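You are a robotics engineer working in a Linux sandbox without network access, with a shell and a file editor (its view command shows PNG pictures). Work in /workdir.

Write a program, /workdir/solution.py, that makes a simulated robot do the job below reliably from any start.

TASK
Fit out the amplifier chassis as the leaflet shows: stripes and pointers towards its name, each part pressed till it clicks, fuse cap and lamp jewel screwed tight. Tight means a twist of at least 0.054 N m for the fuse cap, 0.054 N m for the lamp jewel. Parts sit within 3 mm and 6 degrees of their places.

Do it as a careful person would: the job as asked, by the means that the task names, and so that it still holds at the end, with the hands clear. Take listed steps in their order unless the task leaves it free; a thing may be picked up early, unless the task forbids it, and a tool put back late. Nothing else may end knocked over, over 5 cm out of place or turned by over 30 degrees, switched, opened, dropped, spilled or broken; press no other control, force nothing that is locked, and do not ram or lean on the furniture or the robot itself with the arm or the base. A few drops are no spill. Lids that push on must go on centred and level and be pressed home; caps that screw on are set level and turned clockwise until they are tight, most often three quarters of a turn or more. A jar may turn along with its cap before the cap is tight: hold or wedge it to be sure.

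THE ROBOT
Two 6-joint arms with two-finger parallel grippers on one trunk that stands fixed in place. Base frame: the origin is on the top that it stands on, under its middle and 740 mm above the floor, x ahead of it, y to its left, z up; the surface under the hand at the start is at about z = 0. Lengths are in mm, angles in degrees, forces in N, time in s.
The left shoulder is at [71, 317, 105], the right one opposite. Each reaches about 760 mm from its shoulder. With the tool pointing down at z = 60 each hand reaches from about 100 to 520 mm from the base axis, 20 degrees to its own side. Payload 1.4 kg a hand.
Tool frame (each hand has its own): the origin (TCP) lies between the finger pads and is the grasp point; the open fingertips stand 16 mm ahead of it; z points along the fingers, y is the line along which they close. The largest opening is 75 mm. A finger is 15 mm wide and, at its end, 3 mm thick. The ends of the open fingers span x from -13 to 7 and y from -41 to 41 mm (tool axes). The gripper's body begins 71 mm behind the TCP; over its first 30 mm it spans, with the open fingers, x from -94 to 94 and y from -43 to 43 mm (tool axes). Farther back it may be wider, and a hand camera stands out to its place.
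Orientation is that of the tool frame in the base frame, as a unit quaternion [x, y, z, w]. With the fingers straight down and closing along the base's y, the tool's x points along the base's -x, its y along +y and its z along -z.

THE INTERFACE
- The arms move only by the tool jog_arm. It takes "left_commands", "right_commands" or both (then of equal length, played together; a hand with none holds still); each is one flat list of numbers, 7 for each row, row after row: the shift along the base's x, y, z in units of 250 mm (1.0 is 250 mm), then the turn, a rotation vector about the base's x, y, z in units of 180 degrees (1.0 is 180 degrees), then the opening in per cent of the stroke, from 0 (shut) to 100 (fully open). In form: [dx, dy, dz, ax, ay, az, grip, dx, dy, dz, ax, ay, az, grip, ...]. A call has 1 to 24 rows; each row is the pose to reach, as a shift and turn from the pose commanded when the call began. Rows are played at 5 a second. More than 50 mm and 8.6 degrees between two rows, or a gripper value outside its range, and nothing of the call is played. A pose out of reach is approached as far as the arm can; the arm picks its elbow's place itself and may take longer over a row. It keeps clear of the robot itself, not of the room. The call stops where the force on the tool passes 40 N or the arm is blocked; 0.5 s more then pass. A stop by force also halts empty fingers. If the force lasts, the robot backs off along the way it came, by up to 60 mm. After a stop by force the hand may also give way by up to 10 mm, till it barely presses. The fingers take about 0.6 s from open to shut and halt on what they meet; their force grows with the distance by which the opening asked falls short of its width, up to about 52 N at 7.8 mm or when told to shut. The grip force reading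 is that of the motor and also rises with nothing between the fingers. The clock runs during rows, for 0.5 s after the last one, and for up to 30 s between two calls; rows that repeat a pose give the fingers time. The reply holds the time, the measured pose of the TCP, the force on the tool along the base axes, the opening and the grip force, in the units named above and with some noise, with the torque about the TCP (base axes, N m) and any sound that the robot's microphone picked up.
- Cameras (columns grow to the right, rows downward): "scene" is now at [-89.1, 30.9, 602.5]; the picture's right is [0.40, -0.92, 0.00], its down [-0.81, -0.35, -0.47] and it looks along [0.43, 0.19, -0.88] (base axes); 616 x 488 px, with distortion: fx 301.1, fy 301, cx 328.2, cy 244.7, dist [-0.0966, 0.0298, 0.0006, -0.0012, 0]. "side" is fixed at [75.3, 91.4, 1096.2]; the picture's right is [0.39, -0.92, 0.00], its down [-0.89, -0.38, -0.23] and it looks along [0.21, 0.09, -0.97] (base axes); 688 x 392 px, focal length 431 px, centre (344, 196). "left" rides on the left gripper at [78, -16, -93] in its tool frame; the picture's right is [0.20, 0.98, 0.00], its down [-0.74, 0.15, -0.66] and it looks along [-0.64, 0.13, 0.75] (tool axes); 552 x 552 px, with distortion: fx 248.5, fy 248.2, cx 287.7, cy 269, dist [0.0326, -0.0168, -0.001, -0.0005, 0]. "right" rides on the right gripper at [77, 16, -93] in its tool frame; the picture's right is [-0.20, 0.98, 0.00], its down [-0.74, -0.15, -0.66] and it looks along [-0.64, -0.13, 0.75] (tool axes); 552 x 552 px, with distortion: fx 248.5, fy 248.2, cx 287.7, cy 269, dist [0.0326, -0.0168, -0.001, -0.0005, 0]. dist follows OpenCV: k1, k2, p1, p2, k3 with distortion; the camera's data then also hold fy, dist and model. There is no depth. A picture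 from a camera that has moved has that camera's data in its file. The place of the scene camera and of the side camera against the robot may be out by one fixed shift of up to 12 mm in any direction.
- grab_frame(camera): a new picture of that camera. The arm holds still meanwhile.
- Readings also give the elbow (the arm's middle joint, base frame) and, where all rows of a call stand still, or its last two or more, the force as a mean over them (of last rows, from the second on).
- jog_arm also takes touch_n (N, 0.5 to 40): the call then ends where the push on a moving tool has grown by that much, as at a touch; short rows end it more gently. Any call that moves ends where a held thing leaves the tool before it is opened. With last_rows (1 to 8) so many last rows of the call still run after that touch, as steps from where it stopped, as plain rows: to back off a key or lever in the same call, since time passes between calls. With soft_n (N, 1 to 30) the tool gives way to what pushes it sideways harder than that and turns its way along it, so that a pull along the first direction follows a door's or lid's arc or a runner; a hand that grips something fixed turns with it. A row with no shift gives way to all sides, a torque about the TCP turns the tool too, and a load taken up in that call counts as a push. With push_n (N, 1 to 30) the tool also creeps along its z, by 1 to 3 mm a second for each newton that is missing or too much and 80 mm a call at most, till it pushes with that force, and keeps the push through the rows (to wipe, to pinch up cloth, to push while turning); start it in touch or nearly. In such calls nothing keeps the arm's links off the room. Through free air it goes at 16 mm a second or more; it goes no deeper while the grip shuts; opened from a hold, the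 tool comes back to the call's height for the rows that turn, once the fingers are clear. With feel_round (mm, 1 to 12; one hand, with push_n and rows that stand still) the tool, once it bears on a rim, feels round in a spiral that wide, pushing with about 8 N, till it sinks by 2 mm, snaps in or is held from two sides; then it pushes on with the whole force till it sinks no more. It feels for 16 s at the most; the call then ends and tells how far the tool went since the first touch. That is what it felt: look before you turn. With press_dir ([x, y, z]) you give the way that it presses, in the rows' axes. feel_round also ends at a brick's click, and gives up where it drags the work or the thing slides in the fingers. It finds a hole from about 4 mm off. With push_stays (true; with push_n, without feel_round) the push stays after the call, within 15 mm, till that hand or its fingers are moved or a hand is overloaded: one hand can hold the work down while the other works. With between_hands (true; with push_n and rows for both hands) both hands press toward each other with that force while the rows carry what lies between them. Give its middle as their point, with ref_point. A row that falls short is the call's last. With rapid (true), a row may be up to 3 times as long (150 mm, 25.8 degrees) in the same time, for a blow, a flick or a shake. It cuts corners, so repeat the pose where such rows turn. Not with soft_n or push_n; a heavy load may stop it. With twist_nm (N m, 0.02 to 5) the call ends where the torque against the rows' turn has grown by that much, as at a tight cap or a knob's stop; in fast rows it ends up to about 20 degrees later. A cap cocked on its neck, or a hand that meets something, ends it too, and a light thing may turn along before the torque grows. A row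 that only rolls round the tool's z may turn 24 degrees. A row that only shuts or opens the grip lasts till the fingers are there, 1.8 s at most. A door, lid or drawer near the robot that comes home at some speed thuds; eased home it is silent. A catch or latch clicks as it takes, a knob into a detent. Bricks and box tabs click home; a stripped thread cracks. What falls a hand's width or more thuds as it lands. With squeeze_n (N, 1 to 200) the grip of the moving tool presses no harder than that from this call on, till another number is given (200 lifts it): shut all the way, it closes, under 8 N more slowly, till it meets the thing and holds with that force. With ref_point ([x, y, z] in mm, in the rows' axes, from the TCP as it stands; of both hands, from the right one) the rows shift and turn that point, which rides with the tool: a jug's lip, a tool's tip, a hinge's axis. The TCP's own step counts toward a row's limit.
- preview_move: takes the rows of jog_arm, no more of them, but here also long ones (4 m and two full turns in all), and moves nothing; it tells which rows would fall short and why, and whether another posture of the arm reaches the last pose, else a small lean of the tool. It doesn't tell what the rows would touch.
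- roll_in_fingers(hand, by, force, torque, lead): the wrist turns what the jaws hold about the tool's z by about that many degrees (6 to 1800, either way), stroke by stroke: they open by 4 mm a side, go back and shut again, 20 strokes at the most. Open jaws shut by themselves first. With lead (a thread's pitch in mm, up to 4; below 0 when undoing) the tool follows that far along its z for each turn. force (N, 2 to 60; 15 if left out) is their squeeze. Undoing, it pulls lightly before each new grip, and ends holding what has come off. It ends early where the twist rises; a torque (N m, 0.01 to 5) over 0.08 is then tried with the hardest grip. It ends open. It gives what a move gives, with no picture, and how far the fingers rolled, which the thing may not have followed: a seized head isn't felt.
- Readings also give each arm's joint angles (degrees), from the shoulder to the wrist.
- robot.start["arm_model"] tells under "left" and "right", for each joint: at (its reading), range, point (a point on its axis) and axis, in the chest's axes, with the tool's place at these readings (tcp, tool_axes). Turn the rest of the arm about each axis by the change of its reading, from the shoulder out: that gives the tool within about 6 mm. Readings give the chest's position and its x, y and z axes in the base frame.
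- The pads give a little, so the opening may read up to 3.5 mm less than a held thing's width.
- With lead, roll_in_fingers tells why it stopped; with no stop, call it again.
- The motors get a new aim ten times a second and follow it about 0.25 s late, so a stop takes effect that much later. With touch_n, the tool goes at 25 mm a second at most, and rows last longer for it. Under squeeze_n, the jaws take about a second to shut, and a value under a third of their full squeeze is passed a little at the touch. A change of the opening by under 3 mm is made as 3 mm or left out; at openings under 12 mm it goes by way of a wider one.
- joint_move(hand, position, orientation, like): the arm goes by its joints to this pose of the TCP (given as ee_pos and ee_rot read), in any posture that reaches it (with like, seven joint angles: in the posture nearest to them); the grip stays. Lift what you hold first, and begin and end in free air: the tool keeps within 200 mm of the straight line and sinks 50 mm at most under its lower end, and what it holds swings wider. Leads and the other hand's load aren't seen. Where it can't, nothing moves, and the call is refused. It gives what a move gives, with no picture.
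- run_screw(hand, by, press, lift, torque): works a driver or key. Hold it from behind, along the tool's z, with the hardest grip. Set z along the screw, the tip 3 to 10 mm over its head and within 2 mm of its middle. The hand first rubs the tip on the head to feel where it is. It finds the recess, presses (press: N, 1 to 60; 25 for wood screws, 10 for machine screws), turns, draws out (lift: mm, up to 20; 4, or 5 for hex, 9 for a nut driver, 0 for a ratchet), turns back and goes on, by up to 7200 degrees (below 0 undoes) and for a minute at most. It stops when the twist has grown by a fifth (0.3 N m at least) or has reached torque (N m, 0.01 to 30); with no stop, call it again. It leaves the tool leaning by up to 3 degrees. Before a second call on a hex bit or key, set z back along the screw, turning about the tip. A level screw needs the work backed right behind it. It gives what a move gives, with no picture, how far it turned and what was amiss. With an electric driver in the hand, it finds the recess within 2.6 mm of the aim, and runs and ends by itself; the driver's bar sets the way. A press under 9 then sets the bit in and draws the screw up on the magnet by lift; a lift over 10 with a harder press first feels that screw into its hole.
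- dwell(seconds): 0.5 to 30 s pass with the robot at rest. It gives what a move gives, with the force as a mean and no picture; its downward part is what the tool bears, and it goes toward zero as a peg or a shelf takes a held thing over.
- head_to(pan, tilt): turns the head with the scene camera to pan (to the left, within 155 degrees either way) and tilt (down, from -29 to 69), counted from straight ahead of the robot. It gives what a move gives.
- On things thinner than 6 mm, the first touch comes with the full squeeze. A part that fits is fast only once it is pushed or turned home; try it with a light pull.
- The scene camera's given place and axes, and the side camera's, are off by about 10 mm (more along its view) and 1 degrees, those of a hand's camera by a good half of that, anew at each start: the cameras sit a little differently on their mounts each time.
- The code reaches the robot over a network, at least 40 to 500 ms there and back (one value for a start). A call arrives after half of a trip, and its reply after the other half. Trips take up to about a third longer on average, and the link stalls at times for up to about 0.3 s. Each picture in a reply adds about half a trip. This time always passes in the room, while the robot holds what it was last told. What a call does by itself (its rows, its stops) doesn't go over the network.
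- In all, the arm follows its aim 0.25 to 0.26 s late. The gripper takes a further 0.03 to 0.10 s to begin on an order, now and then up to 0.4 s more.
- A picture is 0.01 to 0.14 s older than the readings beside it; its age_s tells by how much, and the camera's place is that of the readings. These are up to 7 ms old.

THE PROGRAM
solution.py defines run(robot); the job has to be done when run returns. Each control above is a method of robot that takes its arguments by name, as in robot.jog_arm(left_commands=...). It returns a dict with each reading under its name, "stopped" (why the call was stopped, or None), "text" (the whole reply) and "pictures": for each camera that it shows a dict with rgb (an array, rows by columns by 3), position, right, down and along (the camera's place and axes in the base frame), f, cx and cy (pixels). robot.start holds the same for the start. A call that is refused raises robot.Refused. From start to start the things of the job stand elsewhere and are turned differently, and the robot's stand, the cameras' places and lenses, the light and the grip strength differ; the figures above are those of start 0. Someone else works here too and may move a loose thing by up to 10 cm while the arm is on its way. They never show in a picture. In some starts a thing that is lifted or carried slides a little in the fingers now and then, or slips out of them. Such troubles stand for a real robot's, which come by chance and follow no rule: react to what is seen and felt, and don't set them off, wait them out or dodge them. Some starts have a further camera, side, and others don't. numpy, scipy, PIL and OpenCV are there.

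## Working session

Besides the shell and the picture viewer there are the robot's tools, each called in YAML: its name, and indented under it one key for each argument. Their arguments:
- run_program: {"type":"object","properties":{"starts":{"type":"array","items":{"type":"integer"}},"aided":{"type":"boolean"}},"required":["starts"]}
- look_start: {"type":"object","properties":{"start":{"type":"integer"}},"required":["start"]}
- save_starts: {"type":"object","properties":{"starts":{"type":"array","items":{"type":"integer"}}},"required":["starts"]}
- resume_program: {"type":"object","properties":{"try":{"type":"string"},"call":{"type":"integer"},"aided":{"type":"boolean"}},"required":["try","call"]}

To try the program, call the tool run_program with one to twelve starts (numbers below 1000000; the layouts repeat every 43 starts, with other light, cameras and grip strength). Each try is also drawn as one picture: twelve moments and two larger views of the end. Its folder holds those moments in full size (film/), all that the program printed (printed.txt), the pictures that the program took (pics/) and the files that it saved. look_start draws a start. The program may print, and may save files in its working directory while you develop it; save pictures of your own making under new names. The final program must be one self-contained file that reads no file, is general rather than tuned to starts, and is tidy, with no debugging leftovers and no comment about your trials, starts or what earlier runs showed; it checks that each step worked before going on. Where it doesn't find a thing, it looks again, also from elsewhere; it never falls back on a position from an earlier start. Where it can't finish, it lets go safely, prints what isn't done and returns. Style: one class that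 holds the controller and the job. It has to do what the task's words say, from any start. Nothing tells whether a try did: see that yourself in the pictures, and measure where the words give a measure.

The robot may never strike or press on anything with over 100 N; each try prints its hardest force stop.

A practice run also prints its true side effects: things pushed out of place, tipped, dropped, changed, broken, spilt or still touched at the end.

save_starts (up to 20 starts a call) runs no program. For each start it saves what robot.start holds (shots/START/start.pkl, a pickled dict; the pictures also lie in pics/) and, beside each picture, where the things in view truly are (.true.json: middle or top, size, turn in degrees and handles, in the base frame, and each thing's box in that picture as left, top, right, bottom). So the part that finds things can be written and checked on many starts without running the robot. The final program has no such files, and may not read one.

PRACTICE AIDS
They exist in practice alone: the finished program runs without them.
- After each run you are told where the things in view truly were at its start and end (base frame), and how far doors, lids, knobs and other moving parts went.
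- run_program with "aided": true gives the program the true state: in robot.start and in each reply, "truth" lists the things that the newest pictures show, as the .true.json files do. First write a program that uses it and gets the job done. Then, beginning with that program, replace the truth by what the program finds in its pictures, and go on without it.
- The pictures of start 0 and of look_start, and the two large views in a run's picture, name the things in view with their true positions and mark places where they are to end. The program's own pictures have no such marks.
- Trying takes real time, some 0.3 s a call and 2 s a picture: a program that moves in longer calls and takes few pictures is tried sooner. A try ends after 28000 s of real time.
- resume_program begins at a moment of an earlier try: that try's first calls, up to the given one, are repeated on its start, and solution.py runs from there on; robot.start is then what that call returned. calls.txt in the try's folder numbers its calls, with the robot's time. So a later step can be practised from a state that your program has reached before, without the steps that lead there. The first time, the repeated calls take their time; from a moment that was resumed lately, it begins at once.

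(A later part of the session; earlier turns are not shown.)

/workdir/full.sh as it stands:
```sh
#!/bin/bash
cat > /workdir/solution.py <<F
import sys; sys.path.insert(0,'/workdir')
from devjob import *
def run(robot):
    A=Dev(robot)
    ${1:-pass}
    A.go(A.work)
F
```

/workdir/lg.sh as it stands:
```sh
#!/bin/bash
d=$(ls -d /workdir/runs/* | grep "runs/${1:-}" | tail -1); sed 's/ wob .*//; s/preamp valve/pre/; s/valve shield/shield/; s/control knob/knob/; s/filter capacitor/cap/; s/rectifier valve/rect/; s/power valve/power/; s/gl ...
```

run_program:
  starts: [1000,1024,1040]
  aided: true

```text
start 1000: the program ran to its end; ended at 231 s after 95 calls; force stops 0; side effects: none; picture: runs/072_start1000/film.png
truly, at the start (base frame, mm): filter capacitor middle [338.0, 678.0, 21.0], turned 90.0 degrees; filter capacitor middle [340.0, 480.0, 44.0], turned -80.0 degrees; rectifier valve middle [448.0, 573.0, 24.0], turned -159.0 degrees; power valve middle [416.0, 559.0, 51.0], turned -96.0 degrees; power valve middle [417.0, 480.0, 51.0], turned -95.0 degrees; preamp valve middle [263.0, 640.0, 38.0], turned -81.0 degrees; preamp valve middle [263.0, 560.0, 38.0], turned -102.0 degrees; preamp valve middle [263.0, 480.0, 38.0], turned -82.0 degrees; valve shield middle [417.0, 20.0, 37.0], turned -83.0 degrees; valve shield middle [417.0, -60.0, 37.0], turned -91.0 degrees; valve shield middle [417.0, -140.0, 37.0], turned -95.0 degrees; control knob middle [340.0, 20.0, 15.0], turned -95.0 degrees; control knob middle [340.0, -60.0, 15.0], turned -96.0 degrees; control knob middle [340.0, -140.0, 15.0], turned -91.0 degrees; fuse cap middle [263.0, -60.0, 18.0], turned -90.0 degrees; lamp jewel middle [263.0, -140.0, 15.0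], turned -90.0 degrees
truly, at the end (base frame, mm): filter capacitor middle [230.0, 734.0, 37.0], turned -154.0 degrees; filter capacitor middle [340.0, 481.0, 44.0], turned -81.0 degrees; rectifier valve middle [448.0, 574.0, 24.0], turned -159.0 degrees; power valve middle [416.0, 560.0, 51.0], turned -96.0 degrees; power valve middle [417.0, 481.0, 51.0], turned -95.0 degrees; preamp valve middle [263.0, 641.0, 38.0], turned -81.0 degrees; preamp valve middle [263.0, 561.0, 38.0], turned -102.0 degrees; preamp valve middle [263.0, 481.0, 38.0], turned -82.0 degrees; valve shield middle [417.0, 20.0, 37.0], turned -83.0 degrees; valve shield middle [417.0, -60.0, 37.0], turned -91.0 degrees; valve shield middle [417.0, -140.0, 37.0], turned -95.0 degrees; control knob middle [340.0, 20.0, 15.0], turned -95.0 degrees; control knob middle [340.0, -60.0, 15.0], turned -96.0 degrees; control knob middle [340.0, -140.0, 15.0], turned -91.0 degrees; fuse cap middle [263.0, -60.0, 18.0], turned -90.0 degrees; lamp jewel middle [263.0, -140.0, 15.0], turned -90.0 degrees
cannot pickle 'TextIOWrapper' instances
cannot pickle 'TextIOWrapper' instances
cannot pickle 'TextIOWrapper' instances
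cannot pickle 'TextIOWrapper' instances
cannot pickle 'TextIOWrapper' instances
cannot pickle 'TextIOWrapper' instances
cannot pickle 'TextIOWrapper' instances
cannot pickle 'TextIOWrapper' instances
cannot pickle 'TextIOWrapper' instances
cannot pickle 'TextIOWrapper' instances
cannot pickle 'TextIOWrapper' instances
cannot pickle 'TextIOWrapper' instances
cannot pickle 'TextIOWrapper' instances
cannot pickle 'TextIOWrapper' instances
cannot pickle 'TextIOWrapper' instances
cannot pickle 'TextIOWrapper' instances
cannot pickle 'TextIOWrapper' instances
cannot pickle 'TextIOWrapper' instances
cannot pickle 'TextIOWrapper' instances
cannot pickle 'TextIOWrapper' instances
cannot pickle 'TextIOWrapper' instances
cannot pickle 'TextIOWrapper' instances
cannot pickle 'TextIOWrapper' instances
cannot pickle 'TextIOWrapper' instances
done 0

start 1024: the program ran to its end; ended at 194 s after 81 calls; force stops 0; side effects: none; picture: runs/072_start1024/film.png
truly, at the start (base frame, mm): filter capacitor middle [330.0, 565.0, 22.0], turned -177.0 degrees; filter capacitor middle [290.0, 380.0, 44.0], turned -80.0 degrees; rectifier valve middle [367.0, 540.0, 56.0], turned -83.0 degrees; power valve middle [367.0, 460.0, 51.0], turned -97.0 degrees; power valve middle [367.0, 380.0, 51.0], turned -95.0 degrees; preamp valve middle [213.0, 540.0, 38.0], turned -81.0 degrees; preamp valve middle [213.0, 460.0, 38.0], turned -102.0 degrees; preamp valve middle [213.0, 380.0, 38.0], turned -82.0 degrees; valve shield middle [367.0, -80.0, 37.0], turned -83.0 degrees; valve shield middle [367.0, -160.0, 37.0], turned -91.0 degrees; valve shield middle [367.0, -240.0, 37.0], turned -95.0 degrees; control knob middle [290.0, -80.0, 15.0], turned -95.0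 degrees; control knob middle [290.0, -160.0, 15.0], turned -96.0 degrees; control knob middle [290.0, -240.0, 15.0], turned -91.0 degrees; fuse cap middle [213.0, -160.0, 18.0], turned -90.0 degrees; lamp jewel middle [213.0, -240.0, 15.0], turned -90.0 degrees
truly, at the end (base frame, mm): filter capacitor middle [202.0, 661.0, 17.0], turned -90.0 degrees; filter capacitor middle [290.0, 380.0, 44.0], turned -80.0 degrees; rectifier valve middle [367.0, 540.0, 56.0], turned -83.0 degrees; power valve middle [367.0, 460.0, 51.0], turned -97.0 degrees; power valve middle [367.0, 380.0, 51.0], turned -95.0 degrees; preamp valve middle [213.0, 540.0, 38.0], turned -81.0 degrees; preamp valve middle [213.0, 460.0, 38.0], turned -102.0 degrees; preamp valve middle [213.0, 380.0, 38.0], turned -82.0 degrees; valve shield middle [367.0, -80.0, 37.0], turned -83.0 degrees; valve shield middle [367.0, -160.0, 37.0], turned -91.0 degrees; valve shield middle [367.0, -240.0, 37.0], turned -95.0 degrees; control knob middle [290.0, -80.0, 15.0], turned -95.0 degrees; control knob middle [290.0, -160.0, 15.0], turned -96.0 degrees; control knob middle [290.0, -240.0, 15.0], turned -91.0 degrees; fuse cap middle [213.0, -160.0, 18.0], turned -90.0 degrees; lamp jewel middle [213.0, -240.0, 15.0], turned -90.0 degrees
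cannot pickle 'TextIOWrapper' instances
cannot pickle 'TextIOWrapper' instances
cannot pickle 'TextIOWrapper' instances
cannot pickle 'TextIOWrapper' instances
cannot pickle 'TextIOWrapper' instances
cannot pickle 'TextIOWrapper' instances
cannot pickle 'TextIOWrapper' instances
cannot pickle 'TextIOWrapper' instances
cannot pickle 'TextIOWrapper' instances
cannot pickle 'TextIOWrapper' instances
cannot pickle 'TextIOWrapper' instances
cannot pickle 'TextIOWrapper' instances
cannot pickle 'TextIOWrapper' instances
cannot pickle 'TextIOWrapper' instances
cannot pickle 'TextIOWrapper' instances
cannot pickle 'TextIOWrapper' instances
cannot pickle 'TextIOWrapper' instances
cannot pickle 'TextIOWrapper' instances
cannot pickle 'TextIOWrapper' instances
cannot pickle 'TextIOWrapper' instances
cannot pickle 'TextIOWrapper' instances
cannot pickle 'TextIOWrapper' instances
cannot pickle 'TextIOWrapper' instances
cannot pickle 'TextIOWrapper' instances
done 0

start 1040: the program ran to its end; ended at 249 s after 89 calls; force stops 0; side effects: none; picture: runs/072_start1040/film.png
truly, at the start (base frame, mm): filter capacitor middle [327.0, 623.0, 21.0], turned -89.0 degrees; filter capacitor middle [340.0, 430.0, 44.0], turned -80.0 degrees; rectifier valve middle [417.0, 590.0, 56.0], turned -83.0 degrees; power valve middle [424.0, 555.0, 21.0], turned 89.0 degrees; power valve middle [417.0, 430.0, 51.0], turned -95.0 degrees; preamp valve middle [263.0, 590.0, 38.0], turned -81.0 degrees; preamp valve middle [263.0, 510.0, 38.0], turned -102.0 degrees; preamp valve middle [263.0, 430.0, 38.0], turned -82.0 degrees; valve shield middle [417.0, -30.0, 37.0], turned -83.0 degrees; valve shield middle [417.0, -110.0, 37.0], turned -91.0 degrees; valve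 shield middle [417.0, -190.0, 37.0], turned -95.0 degrees; control knob middle [340.0, -30.0, 15.0], turned -95.0 degrees; control knob middle [340.0, -110.0, 15.0], turned -96.0 degrees; control knob middle [340.0, -190.0, 15.0], turned -91.0 degrees; fuse cap middle [263.0, -110.0, 18.0], turned -90.0 degrees; lamp jewel middle [263.0, -190.0, 15.0], turned -90.0 degrees
truly, at the end (base frame, mm): filter capacitor middle [225.0, 682.0, 37.0], turned 156.0 degrees; filter capacitor middle [340.0, 430.0, 44.0], turned -80.0 degrees; rectifier valve middle [417.0, 590.0, 56.0], turned -83.0 degrees; power valve middle [424.0, 555.0, 21.0], turned 89.0 degrees; power valve middle [417.0, 430.0, 51.0], turned -95.0 degrees; preamp valve middle [263.0, 590.0, 38.0], turned -81.0 degrees; preamp valve middle [263.0, 510.0, 38.0], turned -102.0 degrees; preamp valve middle [263.0, 430.0, 38.0], turned -82.0 degrees; valve shield middle [417.0, -30.0, 37.0], turned -83.0 degrees; valve shield middle [417.0, -110.0, 37.0], turned -91.0 degrees; valve shield middle [417.0, -190.0, 37.0], turned -95.0 degrees; control knob middle [340.0, -30.0, 15.0], turned -95.0 degrees; control knob middle [340.0, -110.0, 15.0], turned -96.0 degrees; control knob middle [340.0, -190.0, 15.0], turned -91.0 degrees; fuse cap middle [263.0, -110.0, 18.0], turned -90.0 degrees; lamp jewel middle [263.0, -190.0, 15.0], turned -90.0 degrees
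cannot pickle 'TextIOWrapper' instances
cannot pickle 'TextIOWrapper' instances
cannot pickle 'TextIOWrapper' instances
cannot pickle 'TextIOWrapper' instances
cannot pickle 'TextIOWrapper' instances
cannot pickle 'TextIOWrapper' instances
cannot pickle 'TextIOWrapper' instances
cannot pickle 'TextIOWrapper' instances
cannot pickle 'TextIOWrapper' instances
cannot pickle 'TextIOWrapper' instances
cannot pickle 'TextIOWrapper' instances
cannot pickle 'TextIOWrapper' instances
cannot pickle 'TextIOWrapper' instances
cannot pickle 'TextIOWrapper' instances
cannot pickle 'TextIOWrapper' instances
cannot pickle 'TextIOWrapper' instances
cannot pickle 'TextIOWrapper' instances
cannot pickle 'TextIOWrapper' instances
cannot pickle 'TextIOWrapper' instances
cannot pickle 'TextIOWrapper' instances
cannot pickle 'TextIOWrapper' instances
cannot pickle 'TextIOWrapper' instances
cannot pickle 'TextIOWrapper' instances
cannot pickle 'TextIOWrapper' instances
done 0
```

```bash
cd /workdir; ./full.sh "A.most=12;A.stop_after=1"; sed -i 's/A.go(A.work)/A.go(A.headstand)/' solution.py; cat solution.py; W=170 ./lg.sh '072_start1024$' | tail -12
```

```text
import sys; sys.path.insert(0,'/workdir')
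from devjob import *
def run(robot):
    A=Dev(robot)
    A.most=12;A.stop_after=1
    A.go(A.headstand)
 54 133s settle [1 0.4 1] [-1.2 -0.2 -2.4] [0.1 0.3 1.3] q [-50.3 32.4 75.9 70.3 90.7 42.9]
 55 133s m True 0.73 0.41 cap at [35.2 454.3 -27.4] yaw 93.4 tilt 90.2 head -86 | err [-2.3 2.4 0.5] T -87 tilt 90 foot -48 marks 0
 59 142s m True 0.76 0.32 cap at [36.1 454.3 -26.9] yaw 93.4 tilt 90.1 head -87 | err [-2 2.3 1] T -87 tilt 90 foot -48 marks 0
 62 147s m True 0.75 0.35 cap at [35.9 454.2 -26.8] yaw 92.9 tilt 90 head -87 | err [-2 2.2 1.2] T -87 tilt 90 foot -48 marks 0
 66 155s opening 31.9
 66 155s PUT [-128.1 509.9 -33.6] yaw 0
 70 169s settle [-0.6 -1.6 -1.8] [-1.2 -0.5 0.6] [-0.4 -0.3 -1.1] q [-76.6 23.1 94.6 60.8 91.2 103.5]
 71 169s held cap at [-128.6 508.4 -11.2] yaw 90.1 tilt 90 head 0 | err [-1.6 -1.5 1.8] T 1 tilt 90 foot -32 sup 0.59 0.54 apart 0.9 marks 0
 73 177s lower [1 1.2 1.1] F [0.6 0.5 3.4]
 76 181s HEADSTAND cap at [-128.1 509.9 -33.6] yaw 90.2 tilt 90 head 0 | err [-1.1 0 -20.6] T 1 tilt 90 foot -32
 80 192s FIND AIM True
 81 194s done 0 cpu 43
```

run_program:
  starts: [1000,1040]
  aided: true

```text
start 1000: the program ran to its end; ended at 545 s after 234 calls; force stops 0; side effects: none; picture: runs/073_start1000/film.png
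truly, at the start (base frame, mm): filter capacitor middle [338.0, 678.0, 21.0], turned 90.0 degrees; filter capacitor middle [340.0, 480.0, 44.0], turned -80.0 degrees; rectifier valve middle [448.0, 573.0, 24.0], turned -159.0 degrees; power valve middle [416.0, 559.0, 51.0], turned -96.0 degrees; power valve middle [417.0, 480.0, 51.0], turned -95.0 degrees; preamp valve middle [263.0, 640.0, 38.0], turned -81.0 degrees; preamp valve middle [263.0, 560.0, 38.0], turned -102.0 degrees; preamp valve middle [263.0, 480.0, 38.0], turned -82.0 degrees; valve shield middle [417.0, 20.0, 37.0], turned -83.0 degrees; valve shield middle [417.0, -60.0, 37.0], turned -91.0 degrees; valve shield middle [417.0, -140.0, 37.0], turned -95.0 degrees; control knob middle [340.0, 20.0, 15.0], turned -95.0 degrees; control knob middle [340.0, -60.0, 15.0], turned -96.0 degrees; control knob middle [340.0, -140.0, 15.0], turned -91.0 degrees; fuse cap middle [263.0, -60.0, 18.0], turned -90.0 degrees; lamp jewel middle [263.0, -140.0, 15.0], turned -90.0 degrees
truly, at the end (base frame, mm): filter capacitor middle [412.0, 281.0, 87.0], turned -89.0 degrees; filter capacitor middle [412.0, 219.0, 87.0], turned -90.0 degrees; rectifier valve middle [448.0, 573.0, 24.0], turned -159.0 degrees; power valve middle [416.0, 560.0, 51.0], turned -96.0 degrees; power valve middle [417.0, 481.0, 51.0], turned -95.0 degrees; preamp valve middle [263.0, 641.0, 38.0], turned -81.0 degrees; preamp valve middle [263.0, 561.0, 38.0], turned -102.0 degrees; preamp valve middle [263.0, 481.0, 38.0], turned -82.0 degrees; valve shield middle [417.0, 20.0, 37.0], turned -83.0 degrees; valve shield middle [417.0, -60.0, 37.0], turned -91.0 degrees; valve shield middle [417.0, -140.0, 37.0], turned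 -95.0 degrees; control knob middle [340.0, 20.0, 15.0], turned -95.0 degrees; control knob middle [340.0, -60.0, 15.0], turned -96.0 degrees; control knob middle [340.0, -140.0, 15.0], turned -91.0 degrees; fuse cap middle [263.0, -60.0, 18.0], turned -90.0 degrees; lamp jewel middle [263.0, -140.0, 15.0], turned -90.0 degrees
done 2

start 1040: the program ran to its end; ended at 614 s after 231 calls; force stops 0; side effects: none; picture: runs/073_start1040/film.png
truly, at the start (base frame, mm): filter capacitor middle [327.0, 623.0, 21.0], turned -89.0 degrees; filter capacitor middle [340.0, 430.0, 44.0], turned -80.0 degrees; rectifier valve middle [417.0, 590.0, 56.0], turned -83.0 degrees; power valve middle [424.0, 555.0, 21.0], turned 89.0 degrees; power valve middle [417.0, 430.0, 51.0], turned -95.0 degrees; preamp valve middle [263.0, 590.0, 38.0], turned -81.0 degrees; preamp valve middle [263.0, 510.0, 38.0], turned -102.0 degrees; preamp valve middle [263.0, 430.0, 38.0], turned -82.0 degrees; valve shield middle [417.0, -30.0, 37.0], turned -83.0 degrees; valve shield middle [417.0, -110.0, 37.0], turned -91.0 degrees; valve shield middle [417.0, -190.0, 37.0], turned -95.0 degrees; control knob middle [340.0, -30.0, 15.0], turned -95.0 degrees; control knob middle [340.0, -110.0, 15.0], turned -96.0 degrees; control knob middle [340.0, -190.0, 15.0], turned -91.0 degrees; fuse cap middle [263.0, -110.0, 18.0], turned -90.0 degrees; lamp jewel middle [263.0, -190.0, 15.0], turned -90.0 degrees
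truly, at the end (base frame, mm): filter capacitor middle [412.0, 231.0, 87.0], turned -90.0 degrees; filter capacitor middle [411.0, 169.0, 87.0], turned -90.0 degrees; rectifier valve middle [417.0, 589.0, 56.0], turned -83.0 degrees; power valve middle [424.0, 555.0, 21.0], turned 89.0 degrees; power valve middle [417.0, 429.0, 51.0], turned -95.0 degrees; preamp valve middle [263.0, 590.0, 38.0], turned -81.0 degrees; preamp valve middle [263.0, 510.0, 38.0], turned -102.0 degrees; preamp valve middle [263.0, 430.0, 38.0], turned -82.0 degrees; valve shield middle [417.0, -30.0, 37.0], turned -83.0 degrees; valve shield middle [417.0, -110.0, 37.0], turned -91.0 degrees; valve shield middle [417.0, -190.0, 37.0], turned -95.0 degrees; control knob middle [340.0, -30.0, 15.0], turned -95.0 degrees; control knob middle [340.0, -110.0, 15.0], turned -96.0 degrees; control knob middle [340.0, -190.0, 15.0], turned -91.0 degrees; fuse cap middle [263.0, -110.0, 18.0], turned -90.0 degrees; lamp jewel middle [263.0, -190.0, 15.0], turned -90.0 degrees
done 2
```

```bash
cd /workdir; for s in 1000 1040; do W=150 ./lg.sh "073_start$s\$" | awk '/HEADSTAND/{f=1} f' | grep -v "gap" | awk '/PUT \[72/{c++} c<1' | head -48; echo; done
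```

```text
 90 219s HEADSTAND cap at [-110 480 26.2] yaw 0.2 tilt 180 head -90 | err [0 1 -20.8] T -64 tilt 180 foot -28
 91 220s === seat 0 cap cpu 46 MB 427
 91 220s LOCATE cap [-139.8 439.9 30]
 95 232s FIND AIM True
 100 242s FIND AIM False
 102 243s match cap at [-108.9 484.5 26.3] yaw 0.3 tilt 179.9 head 24 | err [0.2 -0.5 2.3] T -64 tilt 180 foot -50
 110 260s match cap at [-108.7 484.1 26.1] yaw 0.3 tilt 179.9 head 31 | err [0.4 -0.9 2.1] T -64 tilt 180 foot -50
 110 260s m True 0.42 0.48 cap at [-108.7 484.1 26.1] yaw 0.3 tilt 179.9 head 31 | err [0.4 -0.9 2.1] T -64 tilt 180 foot -50 marks 0
 114 270s m True 0.56 0.58 cap at [0.4 229.9 -43.2] yaw 9.2 tilt 0.2 | err [0.3 -1.2 -0.2] T 9 tilt 0 foot -43 known marks 0
 114 270s plan cap [0.4 229.9 -43.2] left cost 4.3 tilt 10 az -10 h 64 yaw 0 final 0.2s
 114 270s PICK left cap at [0.4 229.9 -43.2] yaw 9.2 tilt 0.2 | err [0.3 -1.2 -0.2] T 9 tilt 0 foot -43
 119 284s m True 0.64 0.51 cap at [0 230.3 -43.1] yaw 9.1 | err [0 -0.8 -0.1] T 9 tilt 0 foot -43 known marks 3
 122 289s m True 0.71 0.45 cap at [-0.1 230.2 -43.2] yaw 9 | err [-0.2 -0.9 -0.2] T 9 tilt 0 foot -43 known marks 0
 125 295s opening 31.5

 90 250s HEADSTAND cap at [-120 480 26.2] yaw 0.2 tilt 180 head -90 | err [-1 -3 -19.8] T -112 tilt 180 foot -28
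 91 252s === seat 0 cap cpu 44 MB 426
 91 252s LOCATE cap [-149.8 439.9 30]
 95 264s FIND AIM True
 100 275s FIND AIM False
 102 276s match cap at [-118.2 481.8 26.9] yaw 0.2 tilt 179.9 head 58 | err [-0.2 0.8 2.9] T -112 tilt 180 foot -50
 110 297s match cap at [-119.7 482 25.7] yaw 0.2 tilt 179.9 head 143 | err [-1.7 1.1 1.7] T -112 tilt 180 foot -50
 110 297s m True 0.43 0.48 cap at [-119.7 482 25.7] yaw 0.2 tilt 179.9 head 144 | err [-1.7 1.1 1.7] T -112 tilt 180 foot -50 marks 0
 114 308s m True 0.54 0.52 cap at [0.6 230 -43.1] yaw 9 | err [0.6 1 -0.1] T 10 tilt 0 foot -43 known marks 0
 114 308s plan cap [0.6 230 -43.1] left cost 4.4 tilt 10 az -10 h 64 yaw 0 final 0.2s
 114 308s PICK left cap at [0.6 230 -43.1] yaw 9 | err [0.6 1 -0.1] T 10 tilt 0 foot -43
 118 319s m True 0.62 0.51 cap at [0.1 229.4 -43.1] yaw 8.9 | err [0.1 0.5 -0.1] T 10 tilt 0 foot -43 known marks 2
 122 330s m True 0.66 0.40 cap at [0.5 229.5 -43.1] yaw 8.8 | err [0.4 0.5 -0.1] T 10 tilt 0 foot -43 known marks 0
 125 337s opening 31.4
```

```bash
cd /workdir; for s in 1040; do W=150 ./lg.sh "073_start$s\$" | awk '$1>=136 && $1<=205' | grep -v "gap\|settle"; echo; done; python3 t70.py 73
```

```text
 136 370s lower [-0.3 -0.6 9.8] F [1 -0.4 3.6]
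 139 377s ! heard: snap
 140 380s lean [-0.3 -0.1] 
 140 380s press True [0.1 -0.3 -0.5]
 142 383s === seat 1 cap cpu 57 MB 426
 142 383s plan cap [-119.7 482.1 25.7] left cost 42.1 tilt 130 az 0 h 21 yaw 0 via [-218.1 509.9 -33.6] 2.9s
 142 383s PICK left cap at [-119.7 482.1 25.7] yaw 0.2 tilt 179.9 head 144 | err [-1.8 1.2 1.7] T -112 tilt 180 foot -50
 147 400s m True 0.32 0.48 cap at [-117.1 482.5 26.3] yaw 0.2 tilt 180 head 174 | err [0.9 1.5 2.3] T -112 tilt 180 foot -50 marks 0
 150 407s m True 0.28 0.44 cap at [-117.8 482.7 26.3] yaw 0.2 tilt 179.9 head 98 | err [0.2 1.7 2.3] T -112 tilt 180 foot -50 marks 0
 153 413s m True 0.23 0.42 cap at [-117.3 482.7 26.3] yaw 0.2 tilt 179.9 head 137 | err [0.7 1.8 2.3] T -112 tilt 180 foot -50 marks 0
 156 420s opening 32
 156 420s PUT [-218.1 509.9 -33.6] yaw -0
 162 439s held cap at [-217.9 510 -10.3] yaw -149.2 tilt 90.3 head 0 | err [0.1 0.1 2.5] T 1 tilt 90 foot -35 sup 0.45 0.44 apart 0.7 marks 0
 164 448s lower [1.1 0.7 2] F [-0.3 1 1.9]
 169 455s m True 0.67 0.47 cap at [-220.4 503.6 -33.8] yaw 179.8 tilt 91.7 head -1 | err [-2.4 0.3 -0.9] T 0 tilt 90 foot -57 marks 0
 169 455s === seat 1 cap cpu 62 MB 426
 169 455s plan cap [-220.4 503.6 -33.8] left cost 27.8 tilt 60 az 10 h 70 yaw 340 via [-0.2 229.5 -43] 0.4s
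 169 455s PICK left cap at [-220.4 503.6 -33.8] yaw 179.8 tilt 91.7 head -1 | err [-2.4 0.3 -0.9] T 0 tilt 90 foot -57
 175 474s m True 0.61 0.46 cap at [-221.3 503.7 -33.1] yaw -180 tilt 91 head 0 | err [-3.3 1 0.2] T 0 tilt 90 foot -57 marks 0
 178 480s m True 0.67 0.45 cap at [-220.8 503.3 -31.4] yaw -179.4 tilt 91.7 head 1 | err [-2.8 0.9 1.6] T 0 tilt 90 foot -57 marks 0
 181 487s opening 31.7
 181 487s PUT [-0.2 229.5 -43] yaw 340
 184 496s held cap at [-1.5 229.7 -7.6] yaw -19.8 tilt 1 | err [1 -0.1 0.4] T -65 tilt 1 foot -8 sup 0.41 0.38 apart 1.4 marks 0
 184 496s holder 0.61 left
 186 505s lower [3.6 2.5 9.9] F [-0.2 0 2.1]
 187 507s felt -1.4
 190 513s held cap at [-1.6 229.4 -25.5] yaw -19.8 tilt 0.9 | err [0.8 -0.3 -0.5] T -65 tilt 1 foot -26 sup 0.44 0.45 apart 1.5 marks 0
 190 513s holder 0.00 left
 192 522s lower [1.5 1.7 -0.8] F [0.8 -0.4 1.8]
 197 529s m True 0.05 0.67 cap at [1 230.3 -43.1] yaw -64.8 | err [-0.1 0.4 -0.1] T -65 tilt 0 foot -43 marks 0
 197 529s === seat 1 cap cpu 65 MB 426
 201 536s m True 0.64 0.56 cap at [0.9 229.3 -43.2] yaw -66 | err [-0.1 -0.7 -0.2] T -65 tilt 0 foot -43 known marks 3
 201 536s plan cap [0.9 229.3 -43.2] left cost 4.5 tilt 10 az 0 h 64 yaw 0 final 0.1s
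 201 536s PICK left cap at [0.9 229.3 -43.2] yaw -66 | err [-0.1 -0.7 -0.2] T -65 tilt 0 foot -43
```

```bash
cd /workdir; cp -r src src_v11; ./full.sh "A.most=14"
```

```text
(no output)
```

run_program:
  starts: [1988,1993,1994,1996,2005,2006]
  aided: true

```text
start 1988: the program ran to its end; ended at 2187 s after 945 calls; force stops 0; side effects: none; picture: runs/074_start1988/film.png
truly, at the start (base frame, mm): filter capacitor middle [340.0, 690.0, 44.0], turned -87.0 degrees; filter capacitor middle [340.0, 530.0, 44.0], turned -80.0 degrees; rectifier valve middle [400.0, 728.0, 25.0], turned -87.0 degrees; power valve middle [421.0, 669.0, 33.0], turned 132.0 degrees; power valve middle [417.0, 530.0, 51.0], turned -95.0 degrees; preamp valve middle [263.0, 690.0, 38.0], turned -81.0 degrees; preamp valve middle [263.0, 610.0, 38.0], turned -102.0 degrees; preamp valve middle [263.0, 530.0, 38.0], turned -82.0 degrees; valve shield middle [417.0, 70.0, 37.0], turned -83.0 degrees; valve shield middle [417.0, -10.0, 37.0], turned -91.0 degrees; valve shield middle [417.0, -90.0, 37.0], turned -95.0 degrees; control knob middle [340.0, 70.0, 15.0], turned -95.0 degrees; control knob middle [340.0, -10.0, 15.0], turned -96.0 degrees; control knob middle [340.0, -90.0, 15.0], turned -91.0 degrees; fuse cap middle [263.0, -10.0, 18.0], turned -90.0 degrees; lamp jewel middle [263.0, -90.0, 15.0], turned -90.0 degrees
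truly, at the end (base frame, mm): filter capacitor middle [412.0, 331.0, 87.0], turned -90.0 degrees; filter capacitor middle [411.0, 269.0, 87.0], turned -90.0 degrees; rectifier valve middle [340.0, 408.0, 99.0], turned -90.0 degrees; power valve middle [340.0, 340.0, 94.0], turned -88.0 degrees; power valve middle [340.0, 272.0, 94.0], turned -89.0 degrees; preamp valve middle [270.0, 422.0, 81.0], turned -89.0 degrees; preamp valve middle [270.0, 370.0, 81.0], turned -90.0 degrees; preamp valve middle [270.0, 318.0, 81.0], turned -93.0 degrees; valve shield middle [270.0, 422.0, 80.0], turned -12.0 degrees; valve shield middle [270.0, 370.0, 80.0], turned -70.0 degrees; valve shield middle [270.0, 318.0, 80.0], turned 76.0 degrees; control knob middle [270.0, 268.0, 60.0], turned -90.0 degrees; control knob middle [270.0, 222.0, 60.0], turned -90.0 degrees; control knob middle [270.0, 176.0, 60.0], turned -90.0 degrees; fuse cap middle [336.0, 217.0, 75.0], turned -60.0 degrees; lamp jewel middle [324.0, 172.0, 61.0], turned -59.0 degrees
the chassis is fitted out
done 17

start 1993: the program ran to its end; ended at 3884 s after 1691 calls; force stops 0; side effects: none; picture: runs/074_start1993/film.png
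truly, at the start (base frame, mm): filter capacitor middle [340.0, 390.0, 44.0], turned -87.0 degrees; filter capacitor middle [340.0, 230.0, 44.0], turned -80.0 degrees; rectifier valve middle [339.0, 569.0, 19.0], turned 130.0 degrees; power valve middle [417.0, 310.0, 51.0], turned -97.0 degrees; power valve middle [417.0, 230.0, 51.0], turned -95.0 degrees; preamp valve middle [263.0, 390.0, 38.0], turned -81.0 degrees; preamp valve middle [263.0, 310.0, 38.0], turned -102.0 degrees; preamp valve middle [263.0, 230.0, 38.0], turned -82.0 degrees; valve shield middle [417.0, -230.0, 37.0], turned -83.0 degrees; valve shield middle [417.0, -310.0, 37.0], turned -91.0 degrees; valve shield middle [417.0, -390.0, 37.0], turned -95.0 degrees; control knob middle [340.0, -230.0, 15.0], turned -95.0 degrees; control knob middle [340.0, -310.0, 15.0], turned -96.0 degrees; control knob middle [340.0, -390.0, 15.0], turned -91.0 degrees; fuse cap middle [263.0, -310.0, 18.0], turned -90.0 degrees; lamp jewel middle [263.0, -390.0, 15.0], turned -90.0 degrees
truly, at the end (base frame, mm): filter capacitor middle [411.0, -31.0, 87.0], turned -90.0 degrees; filter capacitor middle [412.0, 31.0, 87.0], turned -90.0 degrees; rectifier valve middle [340.0, 108.0, 99.0], turned -89.0 degrees; power valve middle [340.0, 40.0, 94.0], turned -90.0 degrees; power valve middle [340.0, -28.0, 94.0], turned -90.0 degrees; preamp valve middle [270.0, 18.0, 81.0], turned -90.0 degrees; preamp valve middle [270.0, 122.0, 81.0], turned -87.0 degrees; preamp valve middle [270.0, 70.0, 81.0], turned -90.0 degrees; valve shield middle [270.0, 122.0, 80.0], turned -13.0 degrees; valve shield middle [270.0, 70.0, 80.0], turned -30.0 degrees; valve shield middle [270.0, 18.0, 80.0], turned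 -24.0 degrees; control knob middle [270.0, -32.0, 60.0], turned -91.0 degrees; control knob middle [270.0, -78.0, 60.0], turned -90.0 degrees; control knob middle [270.0, -124.0, 60.0], turned -92.0 degrees; fuse cap middle [336.0, -83.0, 75.0], turned -90.0 degrees; lamp jewel middle [324.0, -128.0, 61.0], turned -130.0 degrees
the lamp jewel does not come tight
the lamp jewel does not come tight
the lamp jewel does not come tight
the lamp jewel does not come tight
the chassis is fitted out
done 17

start 1994: the program ran to its end; ended at 1953 s after 862 calls; force stops 0; side effects: none; picture: runs/074_start1994/film.png
truly, at the start (base frame, mm): filter capacitor middle [290.0, 590.0, 44.0], turned -87.0 degrees; filter capacitor middle [290.0, 430.0, 44.0], turned -80.0 degrees; rectifier valve middle [386.0, 620.0, 24.0], turned 118.0 degrees; power valve middle [292.0, 686.0, 16.0], turned 95.0 degrees; power valve middle [367.0, 430.0, 51.0], turned -95.0 degrees; preamp valve middle [213.0, 590.0, 38.0], turned -81.0 degrees; preamp valve middle [213.0, 510.0, 38.0], turned -102.0 degrees; preamp valve middle [213.0, 430.0, 38.0], turned -82.0 degrees; valve shield middle [367.0, -30.0, 37.0], turned -83.0 degrees; valve shield middle [367.0, -110.0, 37.0], turned -91.0 degrees; valve shield middle [367.0, -190.0, 37.0], turned -95.0 degrees; control knob middle [290.0, -30.0, 15.0], turned -95.0 degrees; control knob middle [290.0, -110.0, 15.0], turned -96.0 degrees; control knob middle [290.0, -190.0, 15.0], turned -91.0 degrees; fuse cap middle [213.0, -110.0, 18.0], turned -90.0 degrees; lamp jewel middle [213.0, -190.0, 15.0], turned -90.0 degrees
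truly, at the end (base frame, mm): filter capacitor middle [363.0, 231.0, 87.0], turned -90.0 degrees; filter capacitor middle [362.0, 169.0, 87.0], turned -90.0 degrees; rectifier valve middle [290.0, 308.0, 99.0], turned -91.0 degrees; power valve middle [290.0, 240.0, 94.0], turned -89.0 degrees; power valve middle [291.0, 172.0, 94.0], turned -89.0 degrees; preamp valve middle [220.0, 218.0, 81.0], turned -91.0 degrees; preamp valve middle [220.0, 270.0, 81.0], turned -91.0 degrees; preamp valve middle [220.0, 322.0, 81.0], turned -92.0 degrees; valve shield middle [220.0, 322.0, 80.0], turned -12.0 degrees; valve shield middle [220.0, 270.0, 80.0], turned -100.0 degrees; valve shield middle [220.0, 218.0, 80.0], turned -5.0 degrees; control knob middle [220.0, 168.0, 60.0], turned -92.0 degrees; control knob middle [220.0, 122.0, 60.0], turned -90.0 degrees; control knob middle [220.0, 76.0, 60.0], turned -90.0 degrees; fuse cap middle [286.0, 117.0, 75.0], turned -40.0 degrees; lamp jewel middle [274.0, 72.0, 61.0], turned -61.0 degrees
the chassis is fitted out
done 17

start 1996: the program ran to its end; ended at 1856 s after 819 calls; force stops 0; side effects: none; picture: runs/074_start1996/film.png
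truly, at the start (base frame, mm): filter capacitor middle [340.0, 590.0, 44.0], turned -87.0 degrees; filter capacitor middle [340.0, 430.0, 44.0], turned -80.0 degrees; rectifier valve middle [413.0, 743.0, 19.0], turned 27.0 degrees; power valve middle [417.0, 510.0, 51.0], turned -97.0 degrees; power valve middle [417.0, 430.0, 51.0], turned -95.0 degrees; preamp valve middle [263.0, 590.0, 38.0], turned -81.0 degrees; preamp valve middle [263.0, 510.0, 38.0], turned -102.0 degrees; preamp valve middle [263.0, 430.0, 38.0], turned -82.0 degrees; valve shield middle [417.0, -30.0, 37.0], turned -83.0 degrees; valve shield middle [417.0, -110.0, 37.0], turned -91.0 degrees; valve shield middle [417.0, -190.0, 37.0], turned -95.0 degrees; control knob middle [340.0, -30.0, 15.0], turned -95.0 degrees; control knob middle [340.0, -110.0, 15.0], turned -96.0 degrees; control knob middle [340.0, -190.0, 15.0], turned -91.0 degrees; fuse cap middle [263.0, -110.0, 18.0], turned -90.0 degrees; lamp jewel middle [263.0, -190.0, 15.0], turned -90.0 degrees
truly, at the end (base frame, mm): filter capacitor middle [412.0, 231.0, 87.0], turned -90.0 degrees; filter capacitor middle [412.0, 169.0, 87.0], turned -90.0 degrees; rectifier valve middle [340.0, 308.0, 99.0], turned -91.0 degrees; power valve middle [340.0, 240.0, 94.0], turned -90.0 degrees; power valve middle [340.0, 172.0, 94.0], turned -90.0 degrees; preamp valve middle [270.0, 322.0, 81.0], turned -89.0 degrees; preamp valve middle [270.0, 270.0, 81.0], turned -90.0 degrees; preamp valve middle [270.0, 218.0, 81.0], turned -94.0 degrees; valve shield middle [270.0, 322.0, 80.0], turned -163.0 degrees; valve shield middle [270.0, 270.0, 80.0], turned 9.0 degrees; valve shield middle [270.0, 218.0, 80.0], turned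 -35.0 degrees; control knob middle [270.0, 168.0, 60.0], turned -91.0 degrees; control knob middle [270.0, 122.0, 60.0], turned -92.0 degrees; control knob middle [270.0, 76.0, 60.0], turned -89.0 degrees; fuse cap middle [336.0, 117.0, 75.0], turned -58.0 degrees; lamp jewel middle [324.0, 72.0, 61.0], turned -50.0 degrees
the chassis is fitted out
done 17

start 2005: the program ran to its end; ended at 2134 s after 873 calls; force stops 0; side effects: none; picture: runs/074_start2005/film.png
truly, at the start (base frame, mm): filter capacitor middle [340.0, 590.0, 44.0], turned -87.0 degrees; filter capacitor middle [340.0, 430.0, 44.0], turned -80.0 degrees; rectifier valve middle [417.0, 590.0, 56.0], turned -83.0 degrees; power valve middle [425.0, 551.0, 21.0], turned 65.0 degrees; power valve middle [417.0, 430.0, 51.0], turned -95.0 degrees; preamp valve middle [263.0, 590.0, 38.0], turned -81.0 degrees; preamp valve middle [263.0, 510.0, 38.0], turned -102.0 degrees; preamp valve middle [263.0, 430.0, 38.0], turned -82.0 degrees; valve shield middle [417.0, -30.0, 37.0], turned -83.0 degrees; valve shield middle [417.0, -110.0, 37.0], turned -91.0 degrees; valve shield middle [417.0, -190.0, 37.0], turned -95.0 degrees; control knob middle [340.0, -30.0, 15.0], turned -95.0 degrees; control knob middle [340.0, -110.0, 15.0], turned -96.0 degrees; control knob middle [340.0, -190.0, 15.0], turned -91.0 degrees; fuse cap middle [263.0, -110.0, 18.0], turned -90.0 degrees; lamp jewel middle [263.0, -190.0, 15.0], turned -90.0 degrees
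truly, at the end (base frame, mm): filter capacitor middle [412.0, 231.0, 87.0], turned -90.0 degrees; filter capacitor middle [413.0, 169.0, 87.0], turned -90.0 degrees; rectifier valve middle [340.0, 308.0, 99.0], turned -90.0 degrees; power valve middle [340.0, 240.0, 94.0], turned -90.0 degrees; power valve middle [340.0, 172.0, 94.0], turned -90.0 degrees; preamp valve middle [270.0, 218.0, 81.0], turned -92.0 degrees; preamp valve middle [270.0, 322.0, 81.0], turned -89.0 degrees; preamp valve middle [270.0, 270.0, 81.0], turned -89.0 degrees; valve shield middle [270.0, 322.0, 80.0], turned -22.0 degrees; valve shield middle [270.0, 270.0, 80.0], turned -110.0 degrees; valve shield middle [270.0, 218.0, 80.0], turned -86.0 degrees; control knob middle [270.0, 168.0, 60.0], turned -91.0 degrees; control knob middle [270.0, 122.0, 60.0], turned -90.0 degrees; control knob middle [270.0, 76.0, 60.0], turned -90.0 degrees; fuse cap middle [336.0, 117.0, 75.0], turned -67.0 degrees; lamp jewel middle [324.0, 72.0, 61.0], turned -51.0 degrees
the chassis is fitted out
done 17

start 2006: the program ran to its end; ended at 2832 s after 1078 calls; force stops 0; side effects: none; picture: runs/074_start2006/film.png
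truly, at the start (base frame, mm): filter capacitor middle [334.0, 537.0, 44.0], turned -87.0 degrees; filter capacitor middle [335.0, 377.0, 44.0], turned -80.0 degrees; rectifier valve middle [345.0, 580.0, 26.0], turned -74.0 degrees; power valve middle [427.0, 492.0, 21.0], turned -105.0 degrees; power valve middle [412.0, 378.0, 51.0], turned -94.0 degrees; preamp valve middle [257.0, 537.0, 38.0], turned -81.0 degrees; preamp valve middle [258.0, 457.0, 38.0], turned -102.0 degrees; preamp valve middle [258.0, 377.0, 38.0], turned -82.0 degrees; valve shield middle [417.0, -80.0, 37.0], turned -83.0 degrees; valve shield middle [417.0, -160.0, 37.0], turned -91.0 degrees; valve shield middle [417.0, -240.0, 37.0], turned -95.0 degrees; control knob middle [340.0, -80.0, 15.0], turned -95.0 degrees; control knob middle [340.0, -160.0, 15.0], turned -96.0 degrees; control knob middle [340.0, -240.0, 15.0], turned -91.0 degrees; fuse cap middle [263.0, -160.0, 18.0], turned -90.0 degrees; lamp jewel middle [263.0, -240.0, 15.0], turned -90.0 degrees
truly, at the end (base frame, mm): filter capacitor middle [412.0, 181.0, 87.0], turned -90.0 degrees; filter capacitor middle [412.0, 119.0, 87.0], turned -90.0 degrees; rectifier valve middle [341.0, 258.0, 99.0], turned -91.0 degrees; power valve middle [341.0, 190.0, 94.0], turned -89.0 degrees; power valve middle [341.0, 122.0, 94.0], turned -89.0 degrees; preamp valve middle [270.0, 220.0, 81.0], turned -90.0 degrees; preamp valve middle [270.0, 168.0, 81.0], turned -89.0 degrees; preamp valve middle [270.0, 272.0, 81.0], turned -90.0 degrees; valve shield middle [270.0, 272.0, 80.0], turned -144.0 degrees; valve shield middle [270.0, 220.0, 80.0], turned -1.0 degrees; valve shield middle [270.0, 168.0, 80.0], turned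 -54.0 degrees; control knob middle [270.0, 118.0, 60.0], turned -90.0 degrees; control knob middle [270.0, 72.0, 60.0], turned -90.0 degrees; control knob middle [270.0, 26.0, 60.0], turned -89.0 degrees; fuse cap middle [336.0, 67.0, 75.0], turned 80.0 degrees; lamp jewel middle [324.0, 22.0, 61.0], turned -65.0 degrees
the left hand is caught on something
a rectifier valve stands otherwise than it seemed
a rectifier valve is not where it was
the chassis is fitted out
done 17
```

```bash
cd /workdir; W=120 ./lg.sh '074_start1993$' | awk '/seat 12/{f=1} f' | grep -v "gap\|settle" | awk '/stroke/{n++; if (n>26 && n%6 && n<150) next} {print}' | cut -c1-110 | head -110
```

```text
 507 1163s === seat 12 jewel cpu 79 MB 426
 507 1163s plan jewel [-76.4 -390.3 -45] right cost 9.9 tilt 0 az -10 h 18 yaw 320 final 0.1s
 507 1163s plan fuse cap [-76.9 -310 -43.9] right cost 8.5 tilt 0 az -60 h 19 yaw 0 final 0.1s
 507 1163s PICK right fuse cap at [-76.9 -310 -43.9] yaw 0.1 | err [0.1 0 0.6] T 0 tilt 0 foot -45
 511 1173s m True 0.77 0.62 fuse cap at [-76.4 -311.8 -45] yaw 0 | err [0.6 -1.8 -0.5] T 0 tilt 0 foot -45 mar
 514 1178s m True 0.75 0.53 fuse cap at [-76 -312 -44.9] yaw 0 | err [0.9 -2 -0.4] T 0 tilt 0 foot -45 marks 0
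 517 1184s opening 21.6
 517 1184s PUT [-4 -83 12] yaw -0
 520 1192s held fuse cap at [-3.7 -82.8 43.8] yaw -0.1 tilt 0.2 | err [0.3 -0.8 0.3] T 0 tilt 1 foot 44 sup 0.
 523 1198s held fuse cap at [-5 -83.3 24.2] yaw 0.1 tilt 0.2 | err [0 -1.3 -0.3] T 0 tilt 1 foot 24 sup 0.41 0
 525 1204s lower [0.8 -0.6 2.4] F [-0.1 0.7 2.4]
 528 1209s === seat 12 jewel cpu 81 MB 426
 528 1209s stroke [] z [-5.1 -81.9 64.7] open 34.5
 540 1233s stroke [2 -1 0] z [-4.1 -80.7 34.6] open 21
 548 1250s stroke [3 3 0] z [-4.4 -81.4 33.8] open 21.6
 556 1267s stroke [10 0 1] z [-4.6 -80.8 33.5] open 21
 564 1284s stroke [1 0 1] z [-4.6 -81.1 32.7] open 21.3
 572 1301s stroke [3 3 -1] z [-4.4 -81.3 32.8] open 21.6
 580 1318s stroke [2 0 -2] z [-4.4 -81.1 33.3] open 21
 588 1334s stroke [0 0 -3] z [-4.4 -81.3 32.8] open 21.6
 596 1351s stroke [1 1 3] z [-4.1 -81.3 32.9] open 21.3
 604 1368s stroke [4 4 -1] z [-4.8 -81.4 33.1] open 21
 612 1385s stroke [5 3 2] z [-4.1 -81.3 32.5] open 21.6
 620 1402s stroke [4 5 2] z [-4.4 -81.2 31.7] open 21.3
 628 1418s stroke [2 2 3] z [-4.2 -80.9 32.4] open 21.3
 636 1436s stroke [6 -1 4] z [-4.5 -81.2 32.2] open 21.6
 644 1452s stroke [1 3 0] z [-4.4 -81 32.1] open 21
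 652 1470s stroke [12 3 30] z [-4.1 -82.9 31.4] open 21
 660 1487s stroke [23 10 26] z [-4.5 -81.3 31.7] open 21.3
 662 1490s === seat 12 jewel cpu 82 MB 426
 662 1490s plan jewel [-76.4 -390.3 -45] right cost 9.9 tilt 0 az -10 h 18 yaw 320 final 0.1s
 662 1490s PICK right jewel at [-76.4 -390.3 -45] yaw 0 | err [0.6 -0.3 0] T 0 tilt 0 foot -45
 666 1499s m True 0.78 0.61 jewel at [-76.6 -390.4 -45] yaw 0.1 | err [0.4 -0.4 0] T 0 tilt 0 foot -45 marks 0
 669 1505s m True 0.75 0.47 jewel at [-76 -390.7 -44.9] yaw 0.1 | err [1 -0.7 0.1] T 0 tilt 0 foot -45 marks 0
 672 1511s opening 21.3
 672 1511s PUT [-16 -128 1] yaw 320
 675 1518s held jewel at [-17 -128.5 41] yaw -39.8 tilt 0.2 | err [0.1 -0.5 1] T -40 tilt 0 foot 40 sup 0.63 0
 678 1524s held jewel at [-16.7 -127.9 20.6] yaw -39.9 | err [0.3 0.1 0.6] T -40 tilt 0 foot 20 sup 0.61 0.57 
 680 1532s lower [0.7 0.1 2.9] F [0.7 -0.2 2.3]
 683 1536s === seat 12 jewel cpu 83 MB 426
 683 1536s stroke [] z [-17.2 -126.4 49.3] open 33.3
 696 1564s stroke [6 7 5 3] z [-16.3 -126.8 21.8] open 21.3
 705 1585s stroke [5 3 3 4] z [-16.4 -126.9 21.5] open 21
 714 1605s stroke [-1 7 -2 1] z [-16.3 -126.5 21.5] open 21.3
 723 1625s stroke [1 -2 2 -4] z [-16.5 -126 21.2] open 21
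 732 1646s stroke [4 2 4 0] z [-16.3 -126.4 20.5] open 21.3
 741 1666s stroke [-2 5 4 3] z [-16.7 -126.2 20.5] open 21
 750 1687s stroke [5 0 3 2] z [-16.5 -126.5 19.5] open 21.3
 759 1708s stroke [-1 4 3 8] z [-16.6 -126.4 18.7] open 21
 796 1794s stroke [9 19 30 6] z [-15.7 -128.4 19.4] open 21
 850 1919s stroke [4 14 30 3] z [-15.9 -128.3 19.5] open 21
 870 1964s SETBACK the jewel does not come tight
 870 1964s === seat 12 jewel cpu 84 MB 426
 901 2035s stroke [2 14 23 7] z [-15.8 -127.5 20.1] open 21
 956 2164s stroke [8 18 32 5] z [-16.3 -127.1 17.5] open 21.3
1012 2296s stroke [3 21 27 6] z [-15.9 -128 19.5] open 21
1059 2404s SETBACK the jewel does not come tight
1059 2404s === seat 12 jewel cpu 86 MB 426
1059 2404s stroke [] z [-16.7 -127.5 48.1] open 33
1119 2545s stroke [7 16 35 3] z [-16 -127.4 19.4] open 21
1174 2674s stroke [10 19 31 9] z [-16 -127.7 19.4] open 21
1228 2800s stroke [12 16 32 9] z [-16 -127.3 19.6] open 21
1248 2845s SETBACK the jewel does not come tight
1248 2845s === seat 12 jewel cpu 87 MB 426
1281 2922s stroke [6 12 22 3] z [-16.4 -127.4 20.3] open 21
1335 3048s stroke [12 16 27 4] z [-16.1 -128.1 19.5] open 21
1390 3177s stroke [6 18 34 7] z [-15.8 -127.5 19.5] open 21
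1437 3285s SETBACK the jewel does not come tight
1437 3285s === seat 12 jewel cpu 88 MB 426
1437 3285s stroke [] z [-16.9 -126.6 49.1] open 33
1497 3425s stroke [3 11 24 8] z [-15.7 -127.4 19.6] open 21
1552 3553s stroke [8 12 31 6] z [-15.8 -128.2 19.3] open 21
1600 3665s === seat 14 knob cpu 89 MB 426
1600 3665s plan knob [0.4 -230.2 -44.2] right cost 12 tilt 10 az -70 h 23 yaw 0 final 0.1s
1600 3665s plan knob [0.2 -310.1 -44.1] right cost 14 tilt 10 az -70 h 23 yaw 0 final 0.1s
1600 3665s plan knob [0.9 -390.7 -44.7] right cost 23.2 tilt 10 az 20 h 23 yaw 60 via [-40 -290 -45] 0.2s
1600 3665s PICK right knob at [0.4 -230.2 -44.2] yaw -5.1 | err [0.4 -0.2 0.8] T -5 tilt 0 foot -45
1606 3680s m True 0.78 0.61 knob at [0.1 -230.3 -45] yaw -5.8 | err [0.1 -0.3 0] T -5 tilt 0 foot -45 known ma
1609 3686s m True 0.77 0.59 knob at [0.1 -230.4 -45] yaw -6.3 | err [0.1 -0.4 0] T -5 tilt 0 foot -45 known ma
1612 3691s opening 19.8
1612 3691s PUT [-70 -32 0] yaw 0
1617 3706s held knob at [-70.3 -31.8 38.8] yaw 2 | err [-0.3 -0.8 -0.2] T 1 tilt 0 foot 39 sup 0.55 0.53 apart
1620 3712s held knob at [-70.9 -31.9 18.7] yaw -0.1 | err [0.1 -0.9 -0.3] T -1 tilt 0 foot 19 sup 0.59 0.54 ap
1620 3712s holder 0.00 chassis
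1622 3719s lower [0.6 0.4 1] F [-0.5 -1.4 1.1]
1625 3725s ! heard: snap
1626 3728s press True [0 0.1 -0.3]
1628 3731s === seat 15 knob cpu 92 MB 426
1629 3733s plan knob [0.2 -310.1 -44.1] right cost 7.2 tilt 0 az -40 h 23 yaw 0 final 0.1s
1629 3733s plan knob [0.8 -390.8 -44.7] right cost 7.3 tilt 0 az 90 h 23 yaw 0 final 0.1s
1629 3733s PICK right knob at [0.2 -310.1 -44.1] yaw -6.9 | err [0.2 -0.1 0.9] T -6 tilt 0 foot -45
1635 3749s m True 0.78 0.69 knob at [0.5 -310.5 -45] yaw -6.1 | err [0.5 -0.6 0] T -6 tilt 0 foot -45 known ma
1639 3758s m True 0.77 0.64 knob at [0.7 -310.9 -45] yaw -5.9 | err [0.7 -0.9 0] T -6 tilt 0 foot -45 known ma
1642 3764s opening 19.2
1642 3764s PUT [-70 -78 0] yaw 0
1647 3778s held knob at [-69.9 -78.8 39.6] yaw -0.6 tilt 0.2 | err [1.1 -0.8 0.6] T 0 tilt 1 foot 39 sup 0.55 
1651 3787s held knob at [-70.3 -78.1 18.8] yaw 0.9 tilt 0.3 | err [0.7 -0.1 -0.2] T 1 tilt 0 foot 18 sup 0.56 
1653 3794s lower [0.8 0.7 1.4] F [0.8 1.1 2.5]
1657 3802s ! heard: snap
1658 3805s press True [0.6 0.3 0.1]
1660 3808s === seat 16 knob cpu 94 MB 426
1660 3808s plan knob [0.9 -390.8 -44.7] right cost 5.6 tilt 0 az 50 h 23 yaw 0 final 0.1s
1660 3808s PICK right knob at [0.9 -390.8 -44.7] yaw -3.7 | err [0.9 -0.8 0.3] T -1 tilt 0 foot -45
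1666 3825s m True 0.75 0.55 knob at [0.8 -390.1 -45] yaw -1.2 | err [0.8 -0.1 0] T -1 tilt 0 foot -45 known ma
1669 3831s m True 0.70 0.50 knob at [1.2 -389.5 -45] yaw -0.4 | err [1.2 0.5 0] T -1 tilt 0 foot -45 known mar
1672 3836s opening 19.2
1672 3836s PUT [-70 -124 0] yaw 0
1677 3850s held knob at [-70.2 -123.8 39.1] yaw 0.1 tilt 0.3 | err [0.8 0.2 0.1] T -1 tilt 0 foot 39 sup 0.50 
1680 3857s held knob at [-69.7 -123.3 18.7] yaw 0.8 tilt 0.2 | err [0.3 0.6 -0.3] T -1 tilt 0 foot 19 sup 0.52
1682 3864s lower [0.9 0.5 1.3] F [-0.4 -0.6 1.1]
```

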